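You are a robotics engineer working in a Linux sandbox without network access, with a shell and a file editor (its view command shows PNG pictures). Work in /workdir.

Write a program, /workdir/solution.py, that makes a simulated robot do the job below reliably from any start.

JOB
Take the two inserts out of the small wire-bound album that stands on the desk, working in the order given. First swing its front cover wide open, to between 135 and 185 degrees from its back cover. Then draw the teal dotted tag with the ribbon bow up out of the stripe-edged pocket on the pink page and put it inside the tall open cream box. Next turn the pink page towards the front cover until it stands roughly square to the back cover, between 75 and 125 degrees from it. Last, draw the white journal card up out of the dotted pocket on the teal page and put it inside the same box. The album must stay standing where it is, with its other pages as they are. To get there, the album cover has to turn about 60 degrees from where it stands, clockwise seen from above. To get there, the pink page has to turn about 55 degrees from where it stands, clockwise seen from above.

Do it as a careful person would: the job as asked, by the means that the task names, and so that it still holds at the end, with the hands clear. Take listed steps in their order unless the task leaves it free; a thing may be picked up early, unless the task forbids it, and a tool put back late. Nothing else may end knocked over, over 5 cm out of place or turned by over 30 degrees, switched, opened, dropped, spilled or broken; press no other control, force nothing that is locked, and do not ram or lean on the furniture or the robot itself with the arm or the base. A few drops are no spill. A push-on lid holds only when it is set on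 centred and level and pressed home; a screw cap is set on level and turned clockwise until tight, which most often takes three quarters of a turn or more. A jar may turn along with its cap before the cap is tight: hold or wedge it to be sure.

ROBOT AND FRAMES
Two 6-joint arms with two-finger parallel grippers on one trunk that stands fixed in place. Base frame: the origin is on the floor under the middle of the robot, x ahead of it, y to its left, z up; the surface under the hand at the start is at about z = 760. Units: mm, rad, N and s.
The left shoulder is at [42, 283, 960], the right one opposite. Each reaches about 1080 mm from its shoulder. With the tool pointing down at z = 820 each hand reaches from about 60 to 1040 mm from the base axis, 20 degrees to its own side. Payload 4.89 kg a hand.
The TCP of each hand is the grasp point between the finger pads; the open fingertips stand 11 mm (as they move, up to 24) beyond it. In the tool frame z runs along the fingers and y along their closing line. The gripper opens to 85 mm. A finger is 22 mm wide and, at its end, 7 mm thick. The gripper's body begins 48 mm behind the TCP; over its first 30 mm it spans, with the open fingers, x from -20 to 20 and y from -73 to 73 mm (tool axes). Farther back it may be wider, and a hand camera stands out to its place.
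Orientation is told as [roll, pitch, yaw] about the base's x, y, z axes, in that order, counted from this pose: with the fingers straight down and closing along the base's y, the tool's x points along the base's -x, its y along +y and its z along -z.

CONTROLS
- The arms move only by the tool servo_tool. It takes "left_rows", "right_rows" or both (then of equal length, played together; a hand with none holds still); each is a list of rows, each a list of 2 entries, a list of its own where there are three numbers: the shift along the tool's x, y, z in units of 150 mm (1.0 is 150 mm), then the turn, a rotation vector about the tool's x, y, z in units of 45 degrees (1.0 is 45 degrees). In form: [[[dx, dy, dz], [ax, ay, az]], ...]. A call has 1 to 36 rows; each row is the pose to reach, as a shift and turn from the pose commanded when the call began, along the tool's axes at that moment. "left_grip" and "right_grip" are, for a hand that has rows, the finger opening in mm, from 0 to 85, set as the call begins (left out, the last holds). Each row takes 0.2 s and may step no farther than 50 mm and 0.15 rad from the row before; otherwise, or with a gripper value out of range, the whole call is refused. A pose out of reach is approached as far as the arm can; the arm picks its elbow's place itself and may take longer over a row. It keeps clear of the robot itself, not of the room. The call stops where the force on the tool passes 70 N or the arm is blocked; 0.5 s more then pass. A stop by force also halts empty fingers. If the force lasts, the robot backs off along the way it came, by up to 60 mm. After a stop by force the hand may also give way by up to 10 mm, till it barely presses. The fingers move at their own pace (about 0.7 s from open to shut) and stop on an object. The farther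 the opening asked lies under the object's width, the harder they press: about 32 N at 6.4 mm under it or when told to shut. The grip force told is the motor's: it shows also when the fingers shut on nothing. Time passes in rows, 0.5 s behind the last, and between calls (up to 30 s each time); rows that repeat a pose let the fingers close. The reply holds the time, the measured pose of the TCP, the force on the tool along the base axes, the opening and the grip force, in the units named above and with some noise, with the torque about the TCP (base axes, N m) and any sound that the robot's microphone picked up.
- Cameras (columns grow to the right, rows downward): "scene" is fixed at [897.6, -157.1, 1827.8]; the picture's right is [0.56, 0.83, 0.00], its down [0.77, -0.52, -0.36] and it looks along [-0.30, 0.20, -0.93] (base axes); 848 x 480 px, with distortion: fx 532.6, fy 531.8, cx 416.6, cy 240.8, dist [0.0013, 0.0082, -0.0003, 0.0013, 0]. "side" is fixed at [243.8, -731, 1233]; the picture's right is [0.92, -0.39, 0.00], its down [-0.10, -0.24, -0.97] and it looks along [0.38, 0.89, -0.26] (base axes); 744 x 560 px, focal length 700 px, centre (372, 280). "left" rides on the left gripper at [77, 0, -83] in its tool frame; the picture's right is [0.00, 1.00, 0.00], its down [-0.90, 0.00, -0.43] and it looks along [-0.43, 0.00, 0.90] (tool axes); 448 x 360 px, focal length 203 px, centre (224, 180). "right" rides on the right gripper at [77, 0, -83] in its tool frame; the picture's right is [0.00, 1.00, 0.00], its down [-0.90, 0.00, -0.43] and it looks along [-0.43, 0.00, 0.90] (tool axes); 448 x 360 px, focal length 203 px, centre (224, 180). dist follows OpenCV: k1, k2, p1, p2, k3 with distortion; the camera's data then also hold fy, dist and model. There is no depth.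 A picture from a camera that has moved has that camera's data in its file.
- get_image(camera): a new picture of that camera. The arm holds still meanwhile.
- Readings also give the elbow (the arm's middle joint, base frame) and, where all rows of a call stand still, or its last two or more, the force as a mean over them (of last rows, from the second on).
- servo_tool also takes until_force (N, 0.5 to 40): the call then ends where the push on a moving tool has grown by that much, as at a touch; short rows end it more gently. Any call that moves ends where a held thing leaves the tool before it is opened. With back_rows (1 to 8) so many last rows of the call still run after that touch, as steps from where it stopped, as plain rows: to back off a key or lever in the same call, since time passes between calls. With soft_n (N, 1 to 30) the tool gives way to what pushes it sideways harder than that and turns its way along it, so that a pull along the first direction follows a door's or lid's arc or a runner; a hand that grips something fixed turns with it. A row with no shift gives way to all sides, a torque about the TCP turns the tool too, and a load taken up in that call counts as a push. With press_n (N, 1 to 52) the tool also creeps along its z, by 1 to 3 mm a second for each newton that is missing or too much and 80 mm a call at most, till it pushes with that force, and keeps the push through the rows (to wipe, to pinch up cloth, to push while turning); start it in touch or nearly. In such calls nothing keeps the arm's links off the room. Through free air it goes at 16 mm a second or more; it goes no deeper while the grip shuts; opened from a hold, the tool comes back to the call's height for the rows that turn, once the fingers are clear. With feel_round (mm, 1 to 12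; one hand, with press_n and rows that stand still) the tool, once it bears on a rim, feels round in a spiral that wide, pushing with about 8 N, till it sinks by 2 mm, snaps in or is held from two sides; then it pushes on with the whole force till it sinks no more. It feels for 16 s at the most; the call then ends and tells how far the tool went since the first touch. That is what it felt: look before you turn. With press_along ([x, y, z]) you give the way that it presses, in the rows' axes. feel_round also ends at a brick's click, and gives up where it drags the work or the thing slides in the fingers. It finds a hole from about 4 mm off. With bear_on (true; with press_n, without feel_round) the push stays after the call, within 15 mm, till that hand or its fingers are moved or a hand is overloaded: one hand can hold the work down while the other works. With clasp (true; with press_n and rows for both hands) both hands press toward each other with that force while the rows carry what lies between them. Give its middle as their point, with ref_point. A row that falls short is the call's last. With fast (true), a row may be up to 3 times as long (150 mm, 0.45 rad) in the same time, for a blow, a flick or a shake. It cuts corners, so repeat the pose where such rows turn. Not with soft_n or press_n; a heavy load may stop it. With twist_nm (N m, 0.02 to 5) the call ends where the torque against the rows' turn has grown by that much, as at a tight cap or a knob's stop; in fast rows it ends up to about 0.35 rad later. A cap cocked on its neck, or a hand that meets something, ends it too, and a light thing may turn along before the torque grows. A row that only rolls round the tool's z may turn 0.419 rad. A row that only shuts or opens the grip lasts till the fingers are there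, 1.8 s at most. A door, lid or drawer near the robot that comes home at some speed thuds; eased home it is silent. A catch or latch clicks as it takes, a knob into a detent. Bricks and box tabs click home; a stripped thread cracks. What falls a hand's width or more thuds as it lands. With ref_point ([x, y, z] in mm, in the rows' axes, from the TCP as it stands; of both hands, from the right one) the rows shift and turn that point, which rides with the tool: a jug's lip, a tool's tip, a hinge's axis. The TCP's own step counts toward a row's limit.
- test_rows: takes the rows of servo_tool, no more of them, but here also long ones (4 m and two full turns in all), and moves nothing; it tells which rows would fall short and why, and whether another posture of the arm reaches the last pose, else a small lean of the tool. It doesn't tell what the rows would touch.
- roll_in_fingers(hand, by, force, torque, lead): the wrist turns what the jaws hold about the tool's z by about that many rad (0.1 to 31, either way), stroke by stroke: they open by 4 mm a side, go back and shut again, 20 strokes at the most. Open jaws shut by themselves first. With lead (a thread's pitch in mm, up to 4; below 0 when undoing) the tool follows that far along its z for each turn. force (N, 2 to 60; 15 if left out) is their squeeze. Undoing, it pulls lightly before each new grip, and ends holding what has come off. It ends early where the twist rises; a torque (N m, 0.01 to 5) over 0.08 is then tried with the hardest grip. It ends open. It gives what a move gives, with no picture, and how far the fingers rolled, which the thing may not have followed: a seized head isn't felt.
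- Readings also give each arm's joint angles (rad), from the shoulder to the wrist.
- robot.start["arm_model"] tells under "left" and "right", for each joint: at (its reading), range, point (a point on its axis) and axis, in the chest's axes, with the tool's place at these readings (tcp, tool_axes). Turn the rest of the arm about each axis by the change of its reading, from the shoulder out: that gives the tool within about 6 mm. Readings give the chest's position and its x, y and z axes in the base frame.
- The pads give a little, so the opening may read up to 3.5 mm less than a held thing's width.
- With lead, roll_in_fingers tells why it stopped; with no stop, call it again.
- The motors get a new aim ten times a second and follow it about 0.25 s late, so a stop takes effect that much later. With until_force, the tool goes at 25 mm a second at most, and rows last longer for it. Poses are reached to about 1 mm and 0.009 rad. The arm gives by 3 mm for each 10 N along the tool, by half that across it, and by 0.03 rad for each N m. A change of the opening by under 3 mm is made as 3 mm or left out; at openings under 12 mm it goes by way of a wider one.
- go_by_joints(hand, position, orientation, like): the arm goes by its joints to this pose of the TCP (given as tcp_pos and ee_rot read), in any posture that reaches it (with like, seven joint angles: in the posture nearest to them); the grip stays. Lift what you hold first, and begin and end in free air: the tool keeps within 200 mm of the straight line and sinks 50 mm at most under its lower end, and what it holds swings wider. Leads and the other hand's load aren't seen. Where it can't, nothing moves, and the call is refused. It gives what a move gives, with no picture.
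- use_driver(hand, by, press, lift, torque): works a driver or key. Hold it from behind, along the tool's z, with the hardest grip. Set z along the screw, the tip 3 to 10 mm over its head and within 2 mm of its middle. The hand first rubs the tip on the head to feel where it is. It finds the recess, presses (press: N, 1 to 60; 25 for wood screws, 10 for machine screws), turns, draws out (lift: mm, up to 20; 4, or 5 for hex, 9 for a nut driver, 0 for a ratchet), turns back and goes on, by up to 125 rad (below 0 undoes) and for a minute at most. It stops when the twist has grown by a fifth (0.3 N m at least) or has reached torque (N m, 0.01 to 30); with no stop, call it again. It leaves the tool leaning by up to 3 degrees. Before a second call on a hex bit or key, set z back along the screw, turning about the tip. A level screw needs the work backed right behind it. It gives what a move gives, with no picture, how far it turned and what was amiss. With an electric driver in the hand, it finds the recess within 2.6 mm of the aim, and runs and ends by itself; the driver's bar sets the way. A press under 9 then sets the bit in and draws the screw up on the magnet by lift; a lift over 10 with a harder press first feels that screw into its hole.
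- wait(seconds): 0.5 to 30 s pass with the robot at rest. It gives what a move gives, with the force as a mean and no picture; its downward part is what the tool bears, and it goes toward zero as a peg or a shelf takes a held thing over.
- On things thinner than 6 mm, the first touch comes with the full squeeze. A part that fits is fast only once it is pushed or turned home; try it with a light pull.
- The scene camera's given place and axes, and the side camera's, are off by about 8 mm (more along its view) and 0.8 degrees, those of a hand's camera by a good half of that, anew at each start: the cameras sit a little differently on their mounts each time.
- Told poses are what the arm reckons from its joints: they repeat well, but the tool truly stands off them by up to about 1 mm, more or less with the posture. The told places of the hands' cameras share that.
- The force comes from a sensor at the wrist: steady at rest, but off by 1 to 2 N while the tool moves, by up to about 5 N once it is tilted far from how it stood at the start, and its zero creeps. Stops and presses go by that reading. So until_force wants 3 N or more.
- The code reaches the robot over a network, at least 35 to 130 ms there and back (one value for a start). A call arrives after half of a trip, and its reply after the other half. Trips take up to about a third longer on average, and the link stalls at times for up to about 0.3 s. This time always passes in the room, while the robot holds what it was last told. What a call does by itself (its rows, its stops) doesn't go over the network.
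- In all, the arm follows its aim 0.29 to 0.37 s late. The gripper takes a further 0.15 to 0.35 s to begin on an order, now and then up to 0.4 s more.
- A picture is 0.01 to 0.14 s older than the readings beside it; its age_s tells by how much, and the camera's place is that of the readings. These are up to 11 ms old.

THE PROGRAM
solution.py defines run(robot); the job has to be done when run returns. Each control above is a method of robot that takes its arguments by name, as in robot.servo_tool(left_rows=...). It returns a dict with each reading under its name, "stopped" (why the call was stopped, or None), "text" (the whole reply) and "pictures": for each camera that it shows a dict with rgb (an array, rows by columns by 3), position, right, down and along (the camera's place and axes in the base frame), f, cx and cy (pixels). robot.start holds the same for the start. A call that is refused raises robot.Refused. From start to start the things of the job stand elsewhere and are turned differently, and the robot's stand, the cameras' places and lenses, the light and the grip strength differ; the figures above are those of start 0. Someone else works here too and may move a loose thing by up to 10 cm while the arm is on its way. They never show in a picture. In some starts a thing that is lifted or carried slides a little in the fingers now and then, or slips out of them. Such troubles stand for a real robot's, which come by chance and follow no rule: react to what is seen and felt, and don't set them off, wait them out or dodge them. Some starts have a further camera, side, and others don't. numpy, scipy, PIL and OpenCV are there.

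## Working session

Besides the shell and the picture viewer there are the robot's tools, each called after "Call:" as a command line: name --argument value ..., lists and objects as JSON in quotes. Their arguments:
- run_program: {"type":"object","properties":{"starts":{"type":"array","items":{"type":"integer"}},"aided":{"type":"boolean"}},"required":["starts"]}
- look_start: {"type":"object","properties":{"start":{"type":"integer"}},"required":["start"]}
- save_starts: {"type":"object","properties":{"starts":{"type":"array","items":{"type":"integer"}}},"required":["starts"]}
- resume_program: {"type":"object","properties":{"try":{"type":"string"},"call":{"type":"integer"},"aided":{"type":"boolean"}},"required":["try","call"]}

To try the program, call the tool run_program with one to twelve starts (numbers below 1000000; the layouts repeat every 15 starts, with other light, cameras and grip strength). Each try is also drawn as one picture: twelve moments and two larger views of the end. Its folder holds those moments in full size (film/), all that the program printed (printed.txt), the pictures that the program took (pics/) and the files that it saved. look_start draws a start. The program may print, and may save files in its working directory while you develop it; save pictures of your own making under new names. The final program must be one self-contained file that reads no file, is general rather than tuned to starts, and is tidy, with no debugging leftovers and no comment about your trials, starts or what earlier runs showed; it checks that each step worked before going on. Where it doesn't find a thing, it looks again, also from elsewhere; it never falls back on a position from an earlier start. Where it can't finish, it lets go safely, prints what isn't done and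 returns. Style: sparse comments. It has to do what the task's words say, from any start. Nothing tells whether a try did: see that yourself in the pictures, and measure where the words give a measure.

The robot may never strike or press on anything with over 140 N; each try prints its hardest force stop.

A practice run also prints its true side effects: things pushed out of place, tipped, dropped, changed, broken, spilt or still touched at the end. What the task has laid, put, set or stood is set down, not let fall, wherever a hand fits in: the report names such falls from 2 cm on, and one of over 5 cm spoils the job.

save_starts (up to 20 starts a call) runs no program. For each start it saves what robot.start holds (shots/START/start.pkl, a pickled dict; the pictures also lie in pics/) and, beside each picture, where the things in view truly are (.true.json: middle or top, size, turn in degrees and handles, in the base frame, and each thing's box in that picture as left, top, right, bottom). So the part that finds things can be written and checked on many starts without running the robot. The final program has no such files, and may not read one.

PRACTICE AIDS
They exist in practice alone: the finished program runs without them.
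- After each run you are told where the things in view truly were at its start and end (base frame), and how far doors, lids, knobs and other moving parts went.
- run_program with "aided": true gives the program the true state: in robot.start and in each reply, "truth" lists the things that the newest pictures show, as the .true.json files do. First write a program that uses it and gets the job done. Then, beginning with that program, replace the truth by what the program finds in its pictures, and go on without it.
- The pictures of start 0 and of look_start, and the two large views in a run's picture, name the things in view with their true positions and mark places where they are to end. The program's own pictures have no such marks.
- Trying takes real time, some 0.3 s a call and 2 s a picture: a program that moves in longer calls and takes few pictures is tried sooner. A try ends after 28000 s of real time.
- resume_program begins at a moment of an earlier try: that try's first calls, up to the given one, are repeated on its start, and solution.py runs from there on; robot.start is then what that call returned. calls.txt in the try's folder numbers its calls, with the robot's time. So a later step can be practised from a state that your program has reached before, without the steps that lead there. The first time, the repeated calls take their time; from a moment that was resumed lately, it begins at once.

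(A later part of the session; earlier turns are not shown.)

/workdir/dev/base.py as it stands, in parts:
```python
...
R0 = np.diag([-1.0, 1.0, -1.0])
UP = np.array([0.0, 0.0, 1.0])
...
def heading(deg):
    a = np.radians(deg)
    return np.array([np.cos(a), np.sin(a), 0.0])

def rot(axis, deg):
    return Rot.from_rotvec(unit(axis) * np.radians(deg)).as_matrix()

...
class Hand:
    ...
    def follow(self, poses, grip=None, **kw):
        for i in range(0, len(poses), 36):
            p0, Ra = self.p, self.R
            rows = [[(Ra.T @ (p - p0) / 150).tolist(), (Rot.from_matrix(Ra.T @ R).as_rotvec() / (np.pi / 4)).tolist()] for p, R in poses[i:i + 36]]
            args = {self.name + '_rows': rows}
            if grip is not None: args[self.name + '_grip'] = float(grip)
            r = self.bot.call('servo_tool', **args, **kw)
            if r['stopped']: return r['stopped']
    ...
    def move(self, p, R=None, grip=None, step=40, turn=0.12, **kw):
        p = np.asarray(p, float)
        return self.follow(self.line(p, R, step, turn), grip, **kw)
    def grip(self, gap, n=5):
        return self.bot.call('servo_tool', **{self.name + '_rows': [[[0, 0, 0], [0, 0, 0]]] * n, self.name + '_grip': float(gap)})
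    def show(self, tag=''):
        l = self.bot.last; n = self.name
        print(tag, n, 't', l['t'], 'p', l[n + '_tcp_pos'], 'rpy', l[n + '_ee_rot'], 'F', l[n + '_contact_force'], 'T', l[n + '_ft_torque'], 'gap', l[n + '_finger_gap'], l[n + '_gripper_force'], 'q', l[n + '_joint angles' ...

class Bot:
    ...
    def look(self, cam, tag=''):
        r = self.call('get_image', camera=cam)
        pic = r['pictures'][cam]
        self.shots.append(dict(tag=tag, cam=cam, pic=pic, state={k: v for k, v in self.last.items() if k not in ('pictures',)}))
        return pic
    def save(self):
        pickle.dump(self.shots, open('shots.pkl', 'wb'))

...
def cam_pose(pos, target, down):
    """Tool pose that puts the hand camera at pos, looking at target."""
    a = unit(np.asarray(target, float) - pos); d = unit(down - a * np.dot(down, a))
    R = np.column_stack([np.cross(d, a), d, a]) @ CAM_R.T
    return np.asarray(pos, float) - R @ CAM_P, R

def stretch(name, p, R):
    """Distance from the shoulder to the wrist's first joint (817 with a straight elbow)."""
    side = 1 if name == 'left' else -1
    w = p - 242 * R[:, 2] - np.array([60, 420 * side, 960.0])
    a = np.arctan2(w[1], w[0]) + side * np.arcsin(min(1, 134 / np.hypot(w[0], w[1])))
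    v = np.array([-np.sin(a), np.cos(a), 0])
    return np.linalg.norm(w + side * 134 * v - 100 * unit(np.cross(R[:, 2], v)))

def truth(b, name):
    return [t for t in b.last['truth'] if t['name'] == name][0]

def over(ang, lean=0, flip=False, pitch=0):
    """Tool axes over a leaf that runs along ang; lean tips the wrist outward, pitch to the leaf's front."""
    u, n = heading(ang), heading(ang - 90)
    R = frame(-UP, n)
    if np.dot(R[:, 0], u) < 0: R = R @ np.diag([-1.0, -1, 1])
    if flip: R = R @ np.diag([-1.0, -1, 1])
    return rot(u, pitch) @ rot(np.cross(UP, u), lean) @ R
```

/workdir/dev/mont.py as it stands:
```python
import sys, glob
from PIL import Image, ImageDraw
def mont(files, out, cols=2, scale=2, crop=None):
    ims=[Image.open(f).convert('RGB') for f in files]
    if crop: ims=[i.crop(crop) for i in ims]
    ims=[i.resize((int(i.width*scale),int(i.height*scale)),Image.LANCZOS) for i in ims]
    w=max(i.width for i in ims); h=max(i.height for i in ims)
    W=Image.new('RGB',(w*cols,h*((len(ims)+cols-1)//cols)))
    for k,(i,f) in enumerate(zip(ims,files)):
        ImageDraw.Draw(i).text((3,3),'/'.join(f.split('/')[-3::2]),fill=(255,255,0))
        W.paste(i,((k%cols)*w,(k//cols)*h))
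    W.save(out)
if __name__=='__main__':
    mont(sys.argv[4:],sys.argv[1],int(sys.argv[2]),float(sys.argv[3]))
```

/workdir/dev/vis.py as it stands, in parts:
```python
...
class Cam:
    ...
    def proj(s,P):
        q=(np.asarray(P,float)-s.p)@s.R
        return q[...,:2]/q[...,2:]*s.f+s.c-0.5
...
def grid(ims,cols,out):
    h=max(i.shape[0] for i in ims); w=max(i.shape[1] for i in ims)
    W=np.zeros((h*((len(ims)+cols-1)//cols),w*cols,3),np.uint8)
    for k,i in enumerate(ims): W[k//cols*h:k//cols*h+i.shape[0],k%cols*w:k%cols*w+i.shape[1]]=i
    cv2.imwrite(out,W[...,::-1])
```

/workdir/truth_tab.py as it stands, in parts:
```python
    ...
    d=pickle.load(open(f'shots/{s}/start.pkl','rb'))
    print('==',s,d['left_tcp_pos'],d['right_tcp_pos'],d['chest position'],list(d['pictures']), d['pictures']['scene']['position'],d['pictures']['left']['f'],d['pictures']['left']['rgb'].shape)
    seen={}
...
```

View /workdir/pics/m.png

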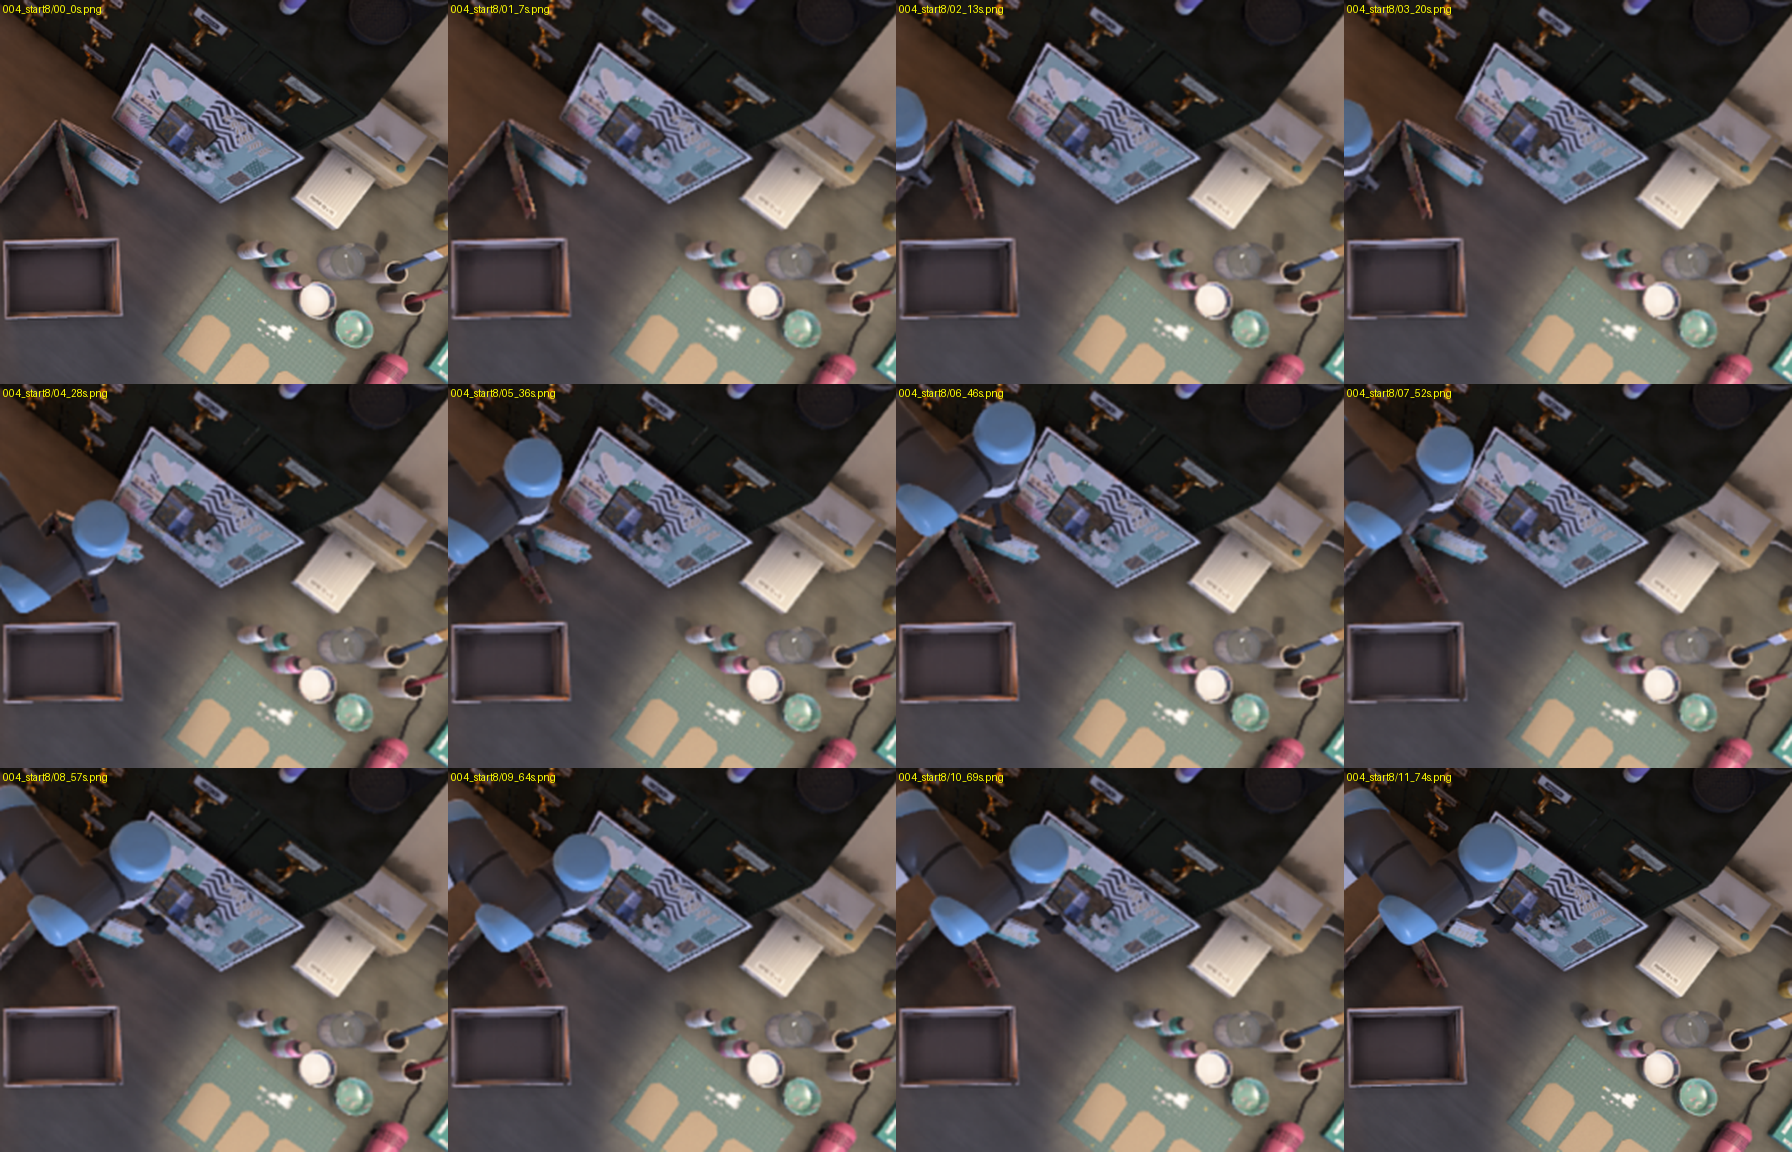

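```bash
cd /workdir; cat > dev/e3.py <<'E'
def probe(b, L, p, R, name, z0=928, z1=902):
    L.move(p + 945 * UP, R)
    L.move(p + z0 * UP, R)
    s = L.move(p + z1 * UP, step=2, until_force=3); z = L.p[2]
    if s:
        L.follow([(L.p, L.R)] * 8, press_n=1.5)
    print(name, 'stop', bool(s), 'tip', round(z - 23.4, 1), round(L.p[2] - 23.4, 1), L.force, L.p)
    b.look(L.name, name)
    L.move(p + 945 * UP, R)

def run(robot):
    b = Bot(robot)
    L, Rr = b.left, b.right
    piv = np.array(truth(b, 'album cover')['pivot']); piv[2] = 0
    Rr.move([560, 30, 1050], R0, grip=8)
    p, R = cam_pose(np.array([640, 140, 1040.0]), [560, 30, 1040], -UP)
    Rr.move([560, 30, 1050], rot(UP, 54) @ R0)
    L.move([620, 330, 1150])
    print(p, R)
    p, R = cam_pose(np.array([640, 140, 1100.0]), [590, 70, 980], UP)
    print(p, R)
    u = heading(273.2); n = heading(183.2)
    Rr.move([650, -100, 1050], over(273.2), grip=85)
    for lean, s, z, off in ((20, 130, 950, 0), (40, 150, 940, 0), (0, 90, 935, 0), (0, 130, 935, 20)):
        R = over(273.2, lean)
        Rr.move(piv + s * u + off * n + z * UP, R); Rr.show(); b.look('right')
    Rr.move(piv + 130 * u + 960 * UP, over(273.2), grip=0); Rr.grip(0)
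    probe(b, Rr, piv + 140 * u + 6 * n, over(273.2), 'card')
    probe(b, Rr, piv + 120 * u - 10 * n, over(273.2), 'photo')
    probe(b, Rr, piv + 155 * u - 12 * n, over(273.2), 'photo2')
    probe(b, Rr, piv + 70 * u - 0 * n, over(273.2), 'teal')
    b.save()
E
cat dev/base.py dev/e3.py > solution.py
```

```text
(no output)
```

Call:
run_program --starts '[9]' --aided true

```text
start 9: the program ran to its end; ended at 51 s after 36 calls; force stops 0; side effects: none; picture: runs/005_start9/film.png
truly, at the start (base frame, mm): album cover middle [776.0, 85.0, 822.0], turned to 100.0 degrees (shut 0.0, open 194.0); dotted tag middle [840.0, 30.0, 840.0], turned -125.0 degrees; photo box middle [534.0, -546.0, 848.0], turned 120.0 degrees; pink page middle [825.0, 5.0, 820.0], turned to 45.0 degrees (shut 0.0, open 186.0); journal card middle [887.0, -49.0, 848.0], turned -86.0 degrees; lamp shade middle [900.0, 384.0, 1289.0], turned to 0.0 degrees (shut 0.0, open 360.0)
truly, at the end (base frame, mm): album cover middle [776.0, 85.0, 822.0], turned to 99.9 degrees (shut 0.0, open 194.0); dotted tag middle [840.0, 31.0, 840.0], turned -125.0 degrees; photo box middle [534.0, -546.0, 848.0], turned 120.0 degrees; pink page middle [825.0, 5.0, 820.0], turned to 45.0 degrees (shut 0.0, open 186.0); journal card middle [887.0, -49.0, 848.0], turned -86.0 degrees; gold dotted page middle [898.0, -16.0, 826.0], turned to 1.9 degrees (shut 0.0, open 178.0); teal page middle [887.0, -18.0, 823.0], turned to 6.7 degrees (shut 0.0, open 182.0); scrapbook album middle [895.0, -12.0, 822.0], turned -90.0 degrees; scrapbook layout middle [1005.0, -135.0, 913.0], turned -90.0 degrees; twine drawer middle [1171.0, -40.0, 908.0], slid to 0.0 (shut 0.0, open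 240.0); clips drawer middle [1171.0, -40.0, 1009.0], slid to -0.0 (shut 0.0, open 240.0); tickets drawer middle [1171.0, -40.0, 808.0], slid to 0.0 (shut 0.0, open 240.0); lamp shade middle [900.0, 384.0, 1289.0], turned to 0.0 degrees (shut 0.0, open 360.0); purple drawer middle [1171.0, 123.0, 908.0], slid to 0.0 (shut 0.0, open 240.0); metal table lamp middle [900.0, 384.0, 1081.0], turned -90.0 degrees; yellow drawer middle [1171.0, 123.0, 1009.0], slid to 0.0 (shut 0.0, open 240.0)
truly, parts that move: album cover turns from 0 (shut) to 194 (open) degrees: 100 at the start, 99.9 to 100 on the way, 99.9 at the end; pink page turns from 0 (shut) to 186 (open) degrees: 45 at the start, 45 to 45 on the way, 45 at the end; lamp shade turns from 0 (shut) to 360 (open) degrees: 0 at the start, 0 to 0 on the way, 0 at the end; teal page turns from 0 (shut) to 182 (open) degrees: 6.8 at the start, 6.7 to 6.8 on the way, 6.7 at the end; gold dotted page turns from 0 (shut) to 178 (open) degrees: 3.2 at the start, 1.9 to 3.2 on the way, 1.9 at the end; lamp button slides from 0 (shut) to 4 (open) mm: -0 at the start, -0 to -0 on the way, -0 at the end; twine drawer slides from 0 (shut) to 240 (open) mm: 0 at the start, 0 to 0 on the way, 0 at the end; clips drawer slides from 0 (shut) to 240 (open) mm: -0 at the start, -0 to -0 on the way, -0 at the end
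[ 576.42609563   52.58588149 1006.30830119] [[ 0.25358253 -0.80873608 -0.5306994 ]
 [ 0.34867597  0.5881717  -0.72971167]
 [ 0.90228652  0.          0.43113691]]
[ 587.48115581   66.47361813 1031.78239103] [[ 5.72238838e-01  8.13733471e-01 -1.01884984e-01]
 [ 8.01134373e-01 -5.81238194e-01 -1.42638977e-01]
 [-1.75289554e-01  2.77555756e-17 -9.84516923e-01]]
 right t 10.8 p [885.4, -50.7, 950.5] rpy [-0.004, -0.344, 1.627] F [0.9, -0.1, -0.5] T [0.03, 0.14, 0.04] gap 85.2 0.1 q [0.182, 1.086, 0.0, 0.445, 1.578, 1.23, -1.438] stop None
 right t 12.4 p [886.1, -69.6, 939.9] rpy [0.005, -0.696, 1.625] F [1.8, 0.9, -0.8] T [-0.1, 0.21, 0.17] gap 85.2 0.1 q [0.073, 1.012, 0.0, 0.712, 1.735, 0.874, -1.55] stop None
 right t 14.4 p [883.3, -23.0, 936.2] rpy [-0.003, -0.158, 1.627] F [-0.1, -0.7, -0.2] T [0.09, 0.0, 0.0] gap 85.2 0.0 q [0.26, 1.297, 0.0, 0.026, 1.36, 1.415, -1.363] stop None
 right t 15.8 p [864.9, -51.4, 934.2] rpy [0.0, -0.004, 1.625] F [0.1, -0.7, -1.1] T [0.1, 0.03, -0.01] gap 85.2 0.2 q [0.278, 1.129, 0.0, 0.354, 1.484, 1.567, -1.349] stop None
card stop True tip 884.3 884.3 [ 0.4 -0.6  0.4] [880.2 -60.6 907.7]
photo stop False tip 900.4 900.4 [-0.3 -0.5 -0.5] [884.7 -50.3 923.8]
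photo2 stop True tip 884.5 884.5 [-0.4 -0.5  2.3] [897.1 -72.3 907.9]
teal stop False tip 892.1 892.1 [ 0.4 -0.4  0. ] [885.7 -38.6 915.5]
```

```bash
cd /workdir; P=runs/005_start9/pics; python3 -c "
import sys; sys.path.insert(0,'dev')
from mont import mont; import glob
f=[x for x in sorted(glob.glob('$P/*.png')) if '000_' not in x]
mont(f[:4]+[f[4],f[6]],'pics/m.png',3,3.2,(124,60,324,300))"
```

```text
(no output)
```

View /workdir/pics/m.png

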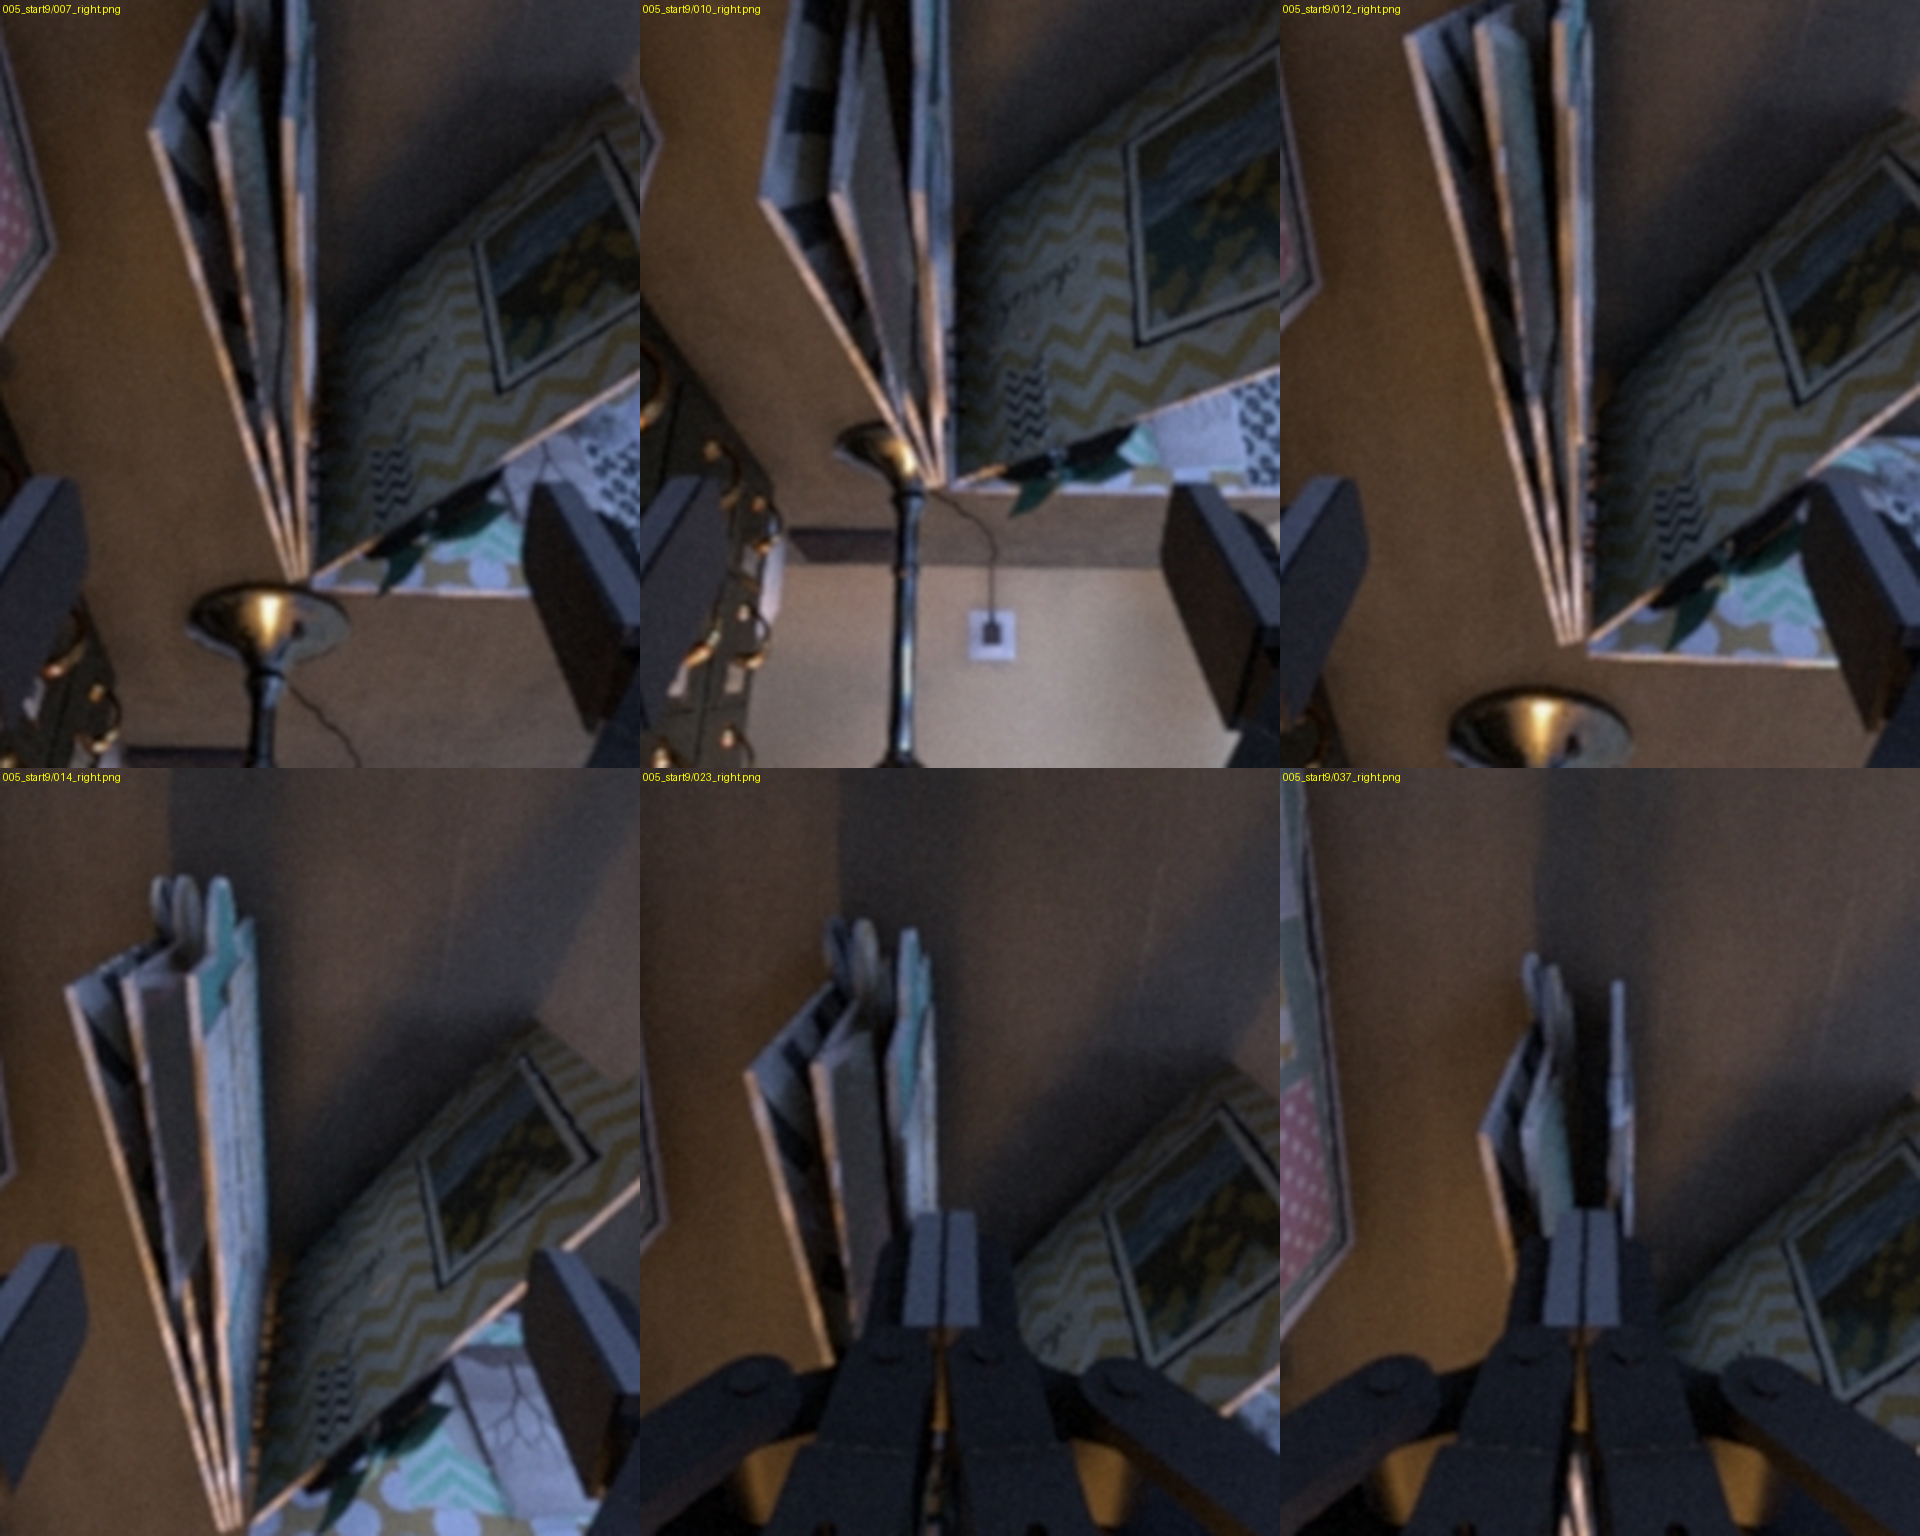

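```bash
cd /workdir; cat > dev/e4.py <<'E'
def run(robot):
    b = Bot(robot)
    L, Rr = b.left, b.right
    c = robot.start['pictures']['side']
    p = c['position'] + 480 * c['along']; p[2] = 1080
    a = np.degrees(np.arctan2(c['along'][1], c['along'][0]))
    Rr.move(p, over(a + 180), grip=0); Rr.grip(0); Rr.show(); b.look('side')
    Rr.grip(20); b.look('side')
    Rr.move(p, over(a + 90), grip=0); Rr.show(); b.look('side')
    b.save()
E
cat dev/base.py dev/e4.py > solution.py
```

```text
(no output)
```

Call:
run_program --starts '[0]'

```text
start 0: the program ran to its end; ended at 11 s after 7 calls; force stops 0; side effects: none; picture: runs/006_start0/film.png
truly, at the start (base frame, mm): album cover middle [826.0, 135.0, 822.0], turned to 100.0 degrees (shut 0.0, open 194.0); dotted tag middle [890.0, 81.0, 840.0], turned -125.0 degrees; photo box middle [521.0, -136.0, 848.0], turned 136.0 degrees; pink page middle [875.0, 56.0, 820.0], turned to 45.0 degrees (shut 0.0, open 186.0); journal card middle [937.0, 1.0, 848.0], turned -86.0 degrees
truly, at the end (base frame, mm): album cover middle [826.0, 135.0, 822.0], turned to 100.0 degrees (shut 0.0, open 194.0); dotted tag middle [890.0, 81.0, 840.0], turned -125.0 degrees; photo box middle [521.0, -136.0, 848.0], turned 136.0 degrees; pink page middle [875.0, 56.0, 820.0], turned to 45.0 degrees (shut 0.0, open 186.0); journal card middle [937.0, 1.0, 848.0], turned -86.0 degrees
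truly, parts that move: album cover turns from 0 (shut) to 194 (open) degrees: 100 at the start, 100 to 100 on the way, 100 at the end; pink page turns from 0 (shut) to 186 (open) degrees: 45 at the start, 45 to 45 on the way, 45 at the end
 right t 4.5 p [426.3, -304.3, 1079.7] rpy [-0.002, -0.002, 1.17] F [-0.3, 0.2, -0.1] T [-0.02, -0.04, 0.0] gap 0.0 25.3 q [-0.052, -0.312, 0.0, 1.993, 1.682, 1.571, -1.22] stop None
 right t 10.7 p [426.0, -304.8, 1079.8] rpy [0.0, -0.002, -0.405] F [0.2, 0.0, 0.1] T [0.01, 0.04, -0.01] gap 0.0 26.8 q [-0.052, -0.312, 0.0, 1.993, 1.681, 1.571, 0.353] stop None
```

```bash
cd /workdir; cat > dev/t2.py <<'E'
from vis import *
S=pickle.load(open('runs/006_start0/shots.pkl','rb'))
ims=[]
for s,ax in zip(S,(1,1,0)):
    c=Cam(s['pic']); st=s['state']; p=np.array(st['right_tcp_pos']); R=Rot.from_euler('xyz',st['right_ee_rot']).as_matrix()@R0
    k=2.5
    A,Z=np.meshgrid(np.arange(-120,120,1/k),np.arange(-200,50,1/k))
    uv=c.proj(p+A[...,None]*R[:,ax]+Z[...,None]*R[:,2]).astype(np.float32)
    im=cv2.remap(c.rgb,uv[...,0],uv[...,1],cv2.INTER_CUBIC); im=(255*(im/255.)**0.6).astype(np.uint8)
    for v in range(-120,120,20):
        x=int((v+120)*k); im[::4,x]=(0,255,0); cv2.putText(im,str(v),(x-8,620),0,0.35,(0,255,0))
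    for v in range(-200,50,20):
        y=int((v+200)*k); im[y,::4]=(0,255,0); cv2.putText(im,str(v),(2,y+4),0,0.35,(0,255,0))
    ims.append(im)
grid(ims,3,'pics/m.png')
E
python3 dev/t2.py
```

```text
(no output)
```

View /workdir/pics/m.png

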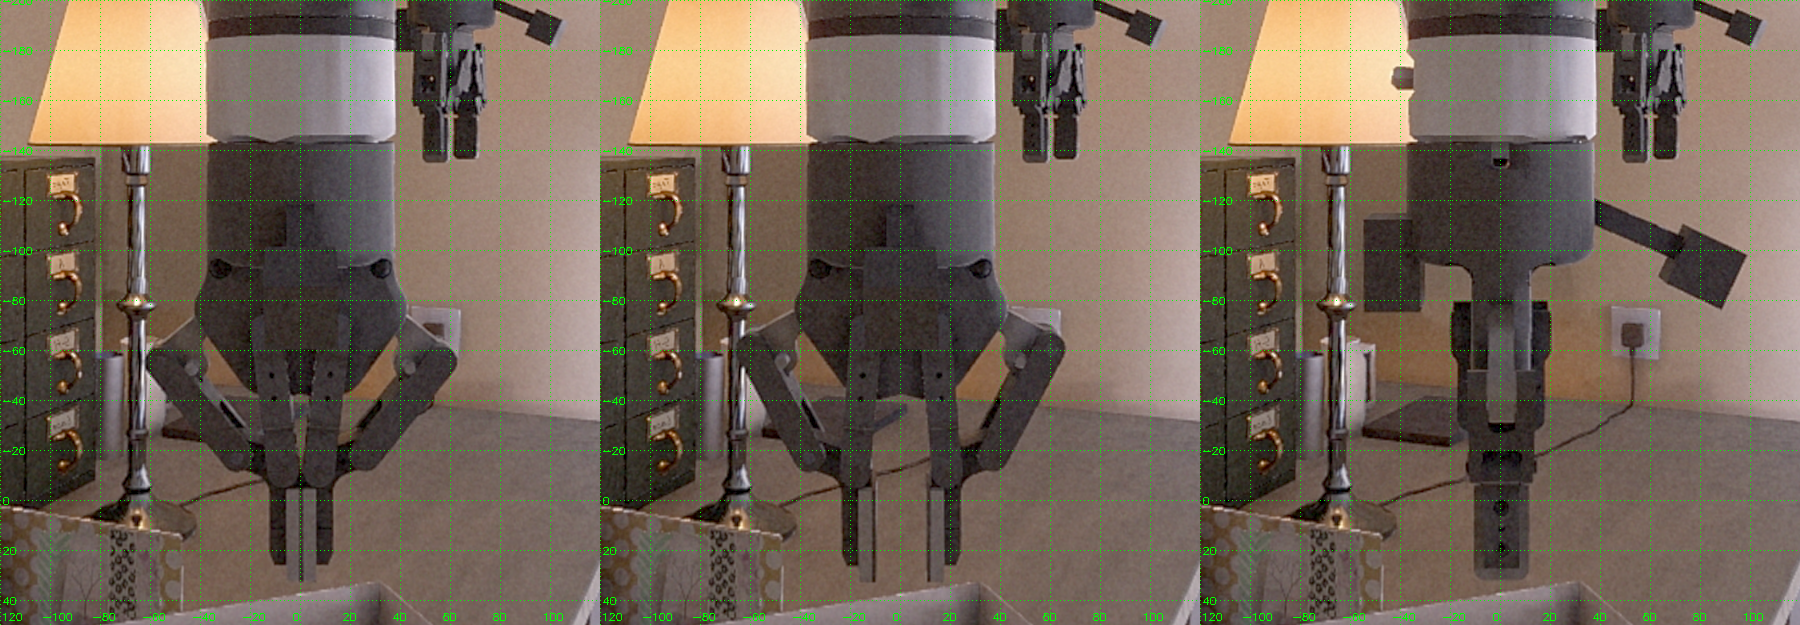

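```bash
cd /workdir; cat > dev/e3.py <<'E'
def probe(b, L, p, R, name, z0=930, z1=902):
    L.move(p + 935 * UP, R); f0 = L.force
    s = L.move(p + z1 * UP, step=1.5, until_force=3); z = L.p[2]
    print(name, 'stop', bool(s), 'tip', round(z - 23.4, 1), (L.force - f0).round(1), L.p)
    b.look(L.name, name)
    print('   ', [(t['name'], t.get('now'), t['centre'], t.get('tilt')) for t in b.last['truth'] if t['name'] in ('journal card', 'teal page', 'gold dotted page')])
    L.move(p + 935 * UP, R)

def run(robot):
    b = Bot(robot)
    L, Rr = b.left, b.right
    piv = np.array(truth(b, 'album cover')['pivot']); piv[2] = 0
    L.move([600, 300, 950], R0, grip=0)
    for lean in (0, 20, 40):
        R = over(180, -lean)
        p = np.array([600, 300, 780.]) - 23.4 * R[:, 2]
        L.move(p, R); L.move(p - 25 * UP, step=1.5, until_force=3)
        print('lean', lean, 'tip', (L.p + 23.4 * L.R[:, 2])[2] - 760, 'box corner', 11 * np.sin(np.radians(lean)), L.force)
        L.move(p + 20 * UP)
    L.move([650, 280, 990], R0)
    u = heading(273.2); n = heading(183.2)
    R = over(183.2)
    L.move(piv + 100 * u + 990 * UP, R)
    probe(b, L, piv + 110 * u + 7 * n, R, 'card')
    probe(b, L, piv + 112 * u - 18 * n, R, 'photo112')
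    probe(b, L, piv + 94 * u - 18 * n, R, 'photo94')
    probe(b, L, piv + 135 * u - 19 * n, R, 'photo135')
    probe(b, L, piv + 75 * u + 8 * n, R, 'teal')
    b.save()
E
cat dev/base.py dev/e3.py > solution.py
```

```text
(no output)
```

Call:
run_program --starts '[8]' --aided true

```text
start 8: the program ran to its end; ended at 51 s after 32 calls; force stops 0; side effects: none; picture: runs/007_start8/film.png
truly, at the start (base frame, mm): album cover middle [776.0, 185.0, 822.0], turned to 100.0 degrees (shut 0.0, open 194.0); dotted tag middle [840.0, 131.0, 840.0], turned -125.0 degrees; photo box middle [640.0, -17.0, 848.0], turned -49.0 degrees; pink page middle [825.0, 106.0, 820.0], turned to 45.0 degrees (shut 0.0, open 186.0); journal card middle [887.0, 51.0, 848.0], turned -86.0 degrees
truly, at the end (base frame, mm): album cover middle [776.0, 185.0, 822.0], turned to 100.0 degrees (shut 0.0, open 194.0); dotted tag middle [840.0, 131.0, 840.0], turned -125.0 degrees; photo box middle [640.0, -17.0, 848.0], turned -49.0 degrees; pink page middle [825.0, 106.0, 820.0], turned to 45.0 degrees (shut 0.0, open 186.0); journal card middle [887.0, 51.0, 848.0], turned -86.0 degrees; gold dotted page middle [896.0, 84.0, 826.0], turned to 2.9 degrees (shut 0.0, open 178.0); teal page middle [887.0, 82.0, 823.0], turned to 6.7 degrees (shut 0.0, open 182.0); scrapbook album middle [895.0, 88.0, 822.0], turned -90.0 degrees; scrapbook layout middle [1005.0, -35.0, 913.0], turned -90.0 degrees; twine drawer middle [1171.0, 61.0, 908.0], slid to 0.0 (shut 0.0, open 240.0); clips drawer middle [1171.0, 61.0, 1009.0], slid to -0.0 (shut 0.0, open 240.0); purple drawer middle [1171.0, 223.0, 908.0], slid to 0.0 (shut 0.0, open 240.0); tickets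 drawer middle [1171.0, 61.0, 808.0], slid to 0.0 (shut 0.0, open 240.0); yellow drawer middle [1171.0, 223.0, 1009.0], slid to 0.0 (shut 0.0, open 240.0); white drawer middle [1171.0, 223.0, 808.0], slid to 0.0 (shut 0.0, open 240.0); pencil middle [1100.0, 130.0, 1194.0], turned -84.0 degrees
truly, parts that move: album cover turns from 0 (shut) to 194 (open) degrees: 100 at the start, 100 to 100.1 on the way, 100 at the end; pink page turns from 0 (shut) to 186 (open) degrees: 45 at the start, 45 to 45 on the way, 45 at the end; lamp button slides from 0 (shut) to 4 (open) mm: -0 at the start, -0 to -0 on the way, -0 at the end; teal page turns from 0 (shut) to 182 (open) degrees: 6.8 at the start, 6.7 to 6.8 on the way, 6.7 at the end; gold dotted page turns from 0 (shut) to 178 (open) degrees: 3.2 at the start, 2.8 to 3.2 on the way, 2.9 at the end; lamp shade turns from 0 (shut) to 360 (open) degrees: 0 at the start, 0 to 0 on the way, 0 at the end; clips drawer slides from 0 (shut) to 240 (open) mm: -0 at the start, -0 to -0 on the way, -0 at the end; twine drawer slides from 0 (shut) to 240 (open) mm: 0 at the start, 0 to 0 on the way, 0 at the end
lean 0 tip 0.4000935998751629 box corner 0.0 [0.2 0.2 0.7]
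lean 20 tip 4.494805069016138 box corner 3.762221576582356 [-1.3  0.3  1.3]
lean 40 tip 7.618214570252576 box corner 7.070663706551931 [-1.8  0.   1.2]
card stop True tip 890.5 [-0.9 -1.1  1. ] [877.7  69.8 913.9]
    [('journal card', None, [887.0, 51.0, 848.0], 0), ('gold dotted page', 3.2, [895.0, 84.0, 826.0], None), ('teal page', 6.8, [887.0, 82.0, 823.0], None)]
photo112 stop True tip 898.1 [-0.3 -0.8  1.1] [892.5  70.4 921.5]
    [('journal card', None, [887.0, 51.0, 848.0], 0), ('gold dotted page', 2.9, [896.0, 84.0, 826.0], None), ('teal page', 6.8, [887.0, 82.0, 823.0], None)]
photo94 stop True tip 892.8 [0.4 0.8 1.1] [897.5  82.3 916.2]
    [('journal card', None, [887.0, 51.0, 848.0], 0), ('gold dotted page', 2.8, [896.0, 84.0, 826.0], None), ('teal page', 6.8, [887.0, 81.0, 823.0], None)]
photo135 stop True tip 898.1 [0.  0.3 0.1] [897.5  75.4 921.5]
    [('journal card', None, [887.0, 51.0, 848.0], 0), ('gold dotted page', 2.9, [896.0, 84.0, 826.0], None), ('teal page', 6.8, [887.0, 81.0, 823.0], None)]
teal stop True tip 885.5 [-0.4  0.4  1.9] [874.4 104.3 908.9]
    [('journal card', None, [887.0, 51.0, 848.0], 0), ('gold dotted page', 2.9, [896.0, 84.0, 826.0], None), ('teal page', 6.7, [887.0, 82.0, 823.0], None)]
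```

```bash
cd /workdir; cat > dev/e5.py <<'E'
TIP = 23.5
def pinch(point, R):
    """TCP that puts the pads' lowest corner at point."""
    side = -np.sign(R[2, 0]) if abs(R[2, 0]) > 0.05 else 0
    return point - TIP * R[:, 2] - 11 * side * R[:, 0]

def choose(point, ang, lift, leans, pitches):
    for pitch in pitches:
        for lean in leans:
            R = over(ang, lean, True, pitch)
            if max(stretch('right', pinch(point + h * UP, R), R) for h in (0, lift)) < 800:
                print('lean', lean, 'pitch', pitch); return R

def tr(b, *names):
    print('   T', [(t['name'][:5], t.get('now'), t['centre'], t.get('yaw'), t.get('tilt'), t.get('foot_top_z')) for t in b.last['truth'] if any(n in t['name'] for n in names)])

def swing(b, H, piv, r, off, a0, a1):
    H.move(piv + r * heading(a0) + off * heading(a0 - 90) + 960 * UP, over(a0), grip=20)
    H.move(H.p - 72 * UP, step=15)
    H.follow([(piv + r * heading(a) + off * heading(a - 90) + 888 * UP, over(a)) for a in np.linspace(a0, a1, 24)[1:]])
    H.move(H.p + 8 * heading(a1 + 90), step=4)
    H.move(H.p + 70 * UP); b.look(H.name)

def put(b, H, corners):
    box = truth(b, 'photo box'); c = np.array(box['centre']); c[2] = 0
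    best = None
    for a in (box['yaw'] + 90, box['yaw'] - 90):
        R = over(a)
        ang = np.linalg.norm(Rot.from_matrix(H.R.T @ R).as_rotvec())
        if best is None or ang < best[0]: best = ang, R
    R = best[1]
    pts = corners @ R.T
    p = c - np.array([*((pts.max(0) + pts.min(0)) / 2)[:2], 0]) + (767 - pts[:, 2].min()) * UP
    H.move([p[0], p[1], p[2] + 210], R); b.look('right'); tr(b, 'tag', 'card')
    H.move(p, step=20); H.show('down'); b.look('right'); tr(b, 'tag', 'card')
    H.grip(25); tr(b, 'tag', 'card')
    H.move(p + 200 * UP, step=20); b.look('right'); tr(b, 'tag', 'card')

def take(b, H, piv, ang, s, n, low, lift, leans, pitches, rect, gap):
    u, nn = heading(ang), heading(ang - 90)
    point = piv + s * u + n * nn + low * UP
    R = choose(point, ang, lift, leans, pitches)
    p = pinch(point, R)
    H.move([650, -150, 1080], over(270 - 90))
    H.move([700, -120, 1060], over(ang - 180 + 30), grip=gap)
    H.move(p + 40 * UP, R); b.look('right', 'above')
    H.move(p, R, step=8); H.move(p, R); H.show('at'); b.look('right', 'at')
    H.grip(0); H.show('shut'); b.look('right', 'shut'); tr(b, 'tag', 'card', 'page', 'album')
    corners = np.array([(piv + ss * u + n * nn + z * UP - H.p) @ H.R for ss in rect[:2] for z in rect[2:]])
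    for h in (5, 20, lift * 0.6, lift):
        H.move(p + h * UP, R, step=5); H.show('lift'); tr(b, 'tag', 'card', 'page', 'album')
    b.look('right', 'lifted')
    H.move(p + 190 * UP + 100 * heading(200), R); b.look('right', 'lifted')
    return corners

def run(robot):
    b = Bot(robot)
    L, Rr = b.left, b.right
    piv = np.array(truth(b, 'album cover')['pivot']); piv[2] = 0
    swing(b, L, piv, 150, 5, 180, 180 - 60.5); tr(b, 'cover')
    L.move([600, 330, 1100], R0)
    piv = np.array(truth(b, 'album cover')['pivot']); piv[2] = 0
    c = take(b, Rr, piv, 235, 68, 2.7, 888, 105, (0, 10, 20, 25, 30, 35, 40, 45), (0, 5, 10), (27, 97, 776, 893), 16)
    put(b, Rr, c)
    Rr.move([500, -250, 1100])
    swing(b, L, piv, 150, 0, 235, 235 - 58); tr(b, 'page')
    L.move([600, 330, 1100], R0)
    t = truth(b, 'journal card'); piv = np.array(truth(b, 'album cover')['pivot']); piv[2] = 0
    ang = 280 - truth(b, 'teal page')['now']
    n = (np.array(t['centre']) - piv) @ heading(ang - 90); print('n', n)
    c = take(b, Rr, piv, ang, 157, n, 886, 65, (0, 10, 20, 25, 30, 35), (0, 4, 8, 12, 16, 20, 24), (90, 168, 806, 890), 12)
    put(b, Rr, c)
    b.save()
E
cat dev/base.py dev/e5.py > solution.py
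```

```text
(no output)
```

Call:
run_program --starts '[10]' --aided true

```text
start 10: the program crashed; ended at 61 s after 38 calls; force stops 0; side effects: photo box tipped; photo box was pushed out of place; photo box was dropped, not set down; picture: runs/008_start10/film.png
truly, at the start (base frame, mm): album cover middle [876.0, 135.0, 822.0], turned to 100.0 degrees (shut 0.0, open 194.0); dotted tag middle [940.0, 80.0, 840.0], turned -125.0 degrees; photo box middle [557.0, -216.0, 848.0], turned 68.0 degrees; pink page middle [925.0, 55.0, 820.0], turned to 45.0 degrees (shut 0.0, open 186.0); journal card middle [987.0, 1.0, 848.0], turned -86.0 degrees
truly, at the end (base frame, mm): album cover middle [957.0, 230.0, 822.0], turned to 183.1 degrees (shut 0.0, open 194.0); dotted tag middle [589.0, -223.0, 827.0], turned -161.0 degrees; photo box middle [5.0, -392.0, 70.0], turned 95.0 degrees; pink page middle [923.0, 50.0, 820.0], turned to 41.9 degrees (shut 0.0, open 186.0); journal card middle [998.0, 4.0, 848.0], turned -77.0 degrees; metal table lamp middle [1000.0, 434.0, 1081.0], turned -90.0 degrees
truly, parts that move: album cover turns from 0 (shut) to 194 (open) degrees: 100 at the start, 100 to 184.3 on the way, 183.1 at the end; pink page turns from 0 (shut) to 186 (open) degrees: 45 at the start, 41.9 to 48.8 on the way, 41.9 at the end; teal page turns from 0 (shut) to 182 (open) degrees: 6.8 at the start, -0 to 6.8 on the way, 0 at the end; gold dotted page turns from 0 (shut) to 178 (open) degrees: 3.2 at the start, -0 to 3.2 on the way, 0.2 at the end; lamp button slides from 0 (shut) to 4 (open) mm: -0 at the start, -0 to -0 on the way, -0 at the end; yellow drawer slides from 0 (shut) to 240 (open) mm: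 0 at the start, 0 to 0 on the way, 0 at the end; purple drawer slides from 0 (shut) to 240 (open) mm: 0 at the start, 0 to 0 on the way, 0 at the end; blue drawer slides from 0 (shut) to 240 (open) mm: 0 at the start, 0 to 0 on the way, 0 at the end
'teal ', -0.0, [995.0, 33.0, 824.0], None, None, None)]
lift right t 34.7 p [930.4, 69.2, 1018.6] rpy [-0.003, 0.696, -2.19] F [0.9, -0.6, 0.2] T [0.05, 0.09, 0.09] gap 3.1 34.0 q [0.278, 1.08, 0.0, 0.518, 2.176, 1.155, 2.592] stop None
   T [('album', 183.2, [957.0, 230.0, 822.0], None, None, None), ('dotte', None, [934.0, 81.0, 946.0], -126.0, 4, [881.0, 1010.0]), ('pink ', 48.2, [914.0, 55.0, 820.0], None, None, None), ('journ', None, [998.0, 4.0, 848.0], -77.0, 0, [806.0, 890.0]), ('scrap', None, [989.0, 38.0, 822.0], -88.0, 0, [760.0, 885.0]), ('gold ', 0.2, [995.0, 35.0, 826.0], None, None, None), ('teal ', 0.1, [992.0, 33.0, 823.0], None, None, None)]
   T [('dotte', None, [711.0, -82.0, 1035.0], -157.0, 21, [963.0, 1106.0]), ('journ', None, [998.0, 4.0, 848.0], -77.0, 0, [806.0, 890.0])]
down right t 42.1 p [598.7, -229.4, 922.6] rpy [-0.119, 0.386, -2.821] F [11.6, 11.7, 44.3] T [-0.51, 0.57, -0.03] gap 3.6 34.4 q [0.002, 0.188, 0.0, 2.126, 2.646, 1.339, 2.838] stop None
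   T [('dotte', None, [588.0, -217.0, 849.0], -157.0, 19, [780.0, 918.0]), ('journ', None, [998.0, 4.0, 848.0], -77.0, 0, [806.0, 890.0]), ('blank', None, [838.0, -390.0, 764.0], -87.0, 0, [763.0, 764.0]), ('blank', None, [842.0, -485.0, 764.0], -92.0, 0, [763.0, 764.0])]
   T [('dotte', None, [589.0, -223.0, 827.0], -161.0, 16, [760.0, 894.0]), ('journ', None, [998.0, 4.0, 848.0], -77.0, 0, [806.0, 890.0]), ('blank', None, [838.0, -390.0, 764.0], -87.0, 0, [763.0, 764.0]), ('blank', None, [842.0, -485.0, 764.0], -92.0, 0, [763.0, 764.0])]
   T [('dotte', None, [589.0, -223.0, 827.0], -161.0, 16, [760.0, 894.0]), ('journ', None, [998.0, 4.0, 848.0], -77.0, 0, [806.0, 890.0]), ('blank', None, [838.0, -390.0, 764.0], -87.0, 0, [763.0, 764.0])]
   T [('pink ', 41.9, [923.0, 50.0, 820.0], None, None, None), ('teal ', 0.0, [992.0, 33.0, 823.0], None, None, None), ('gold ', 0.2, [995.0, 35.0, 826.0], None, None, None)]
Traceback (most recent call last):
  File "solution.py", line 170, in run
    ang = 280 - truth(b, 'teal page')['now']
                ~~~~~^^^^^^^^^^^^^^^^
  File "solution.py", line 93, in truth
    return [t for t in b.last['truth'] if t['name'] == name][0]
           ~~~~~~~~~~~~~~~~~~~~~~~~~~~~~~~~~~~~~~~~~~~~~~~~~^^^
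IndexError: list index out of range
```

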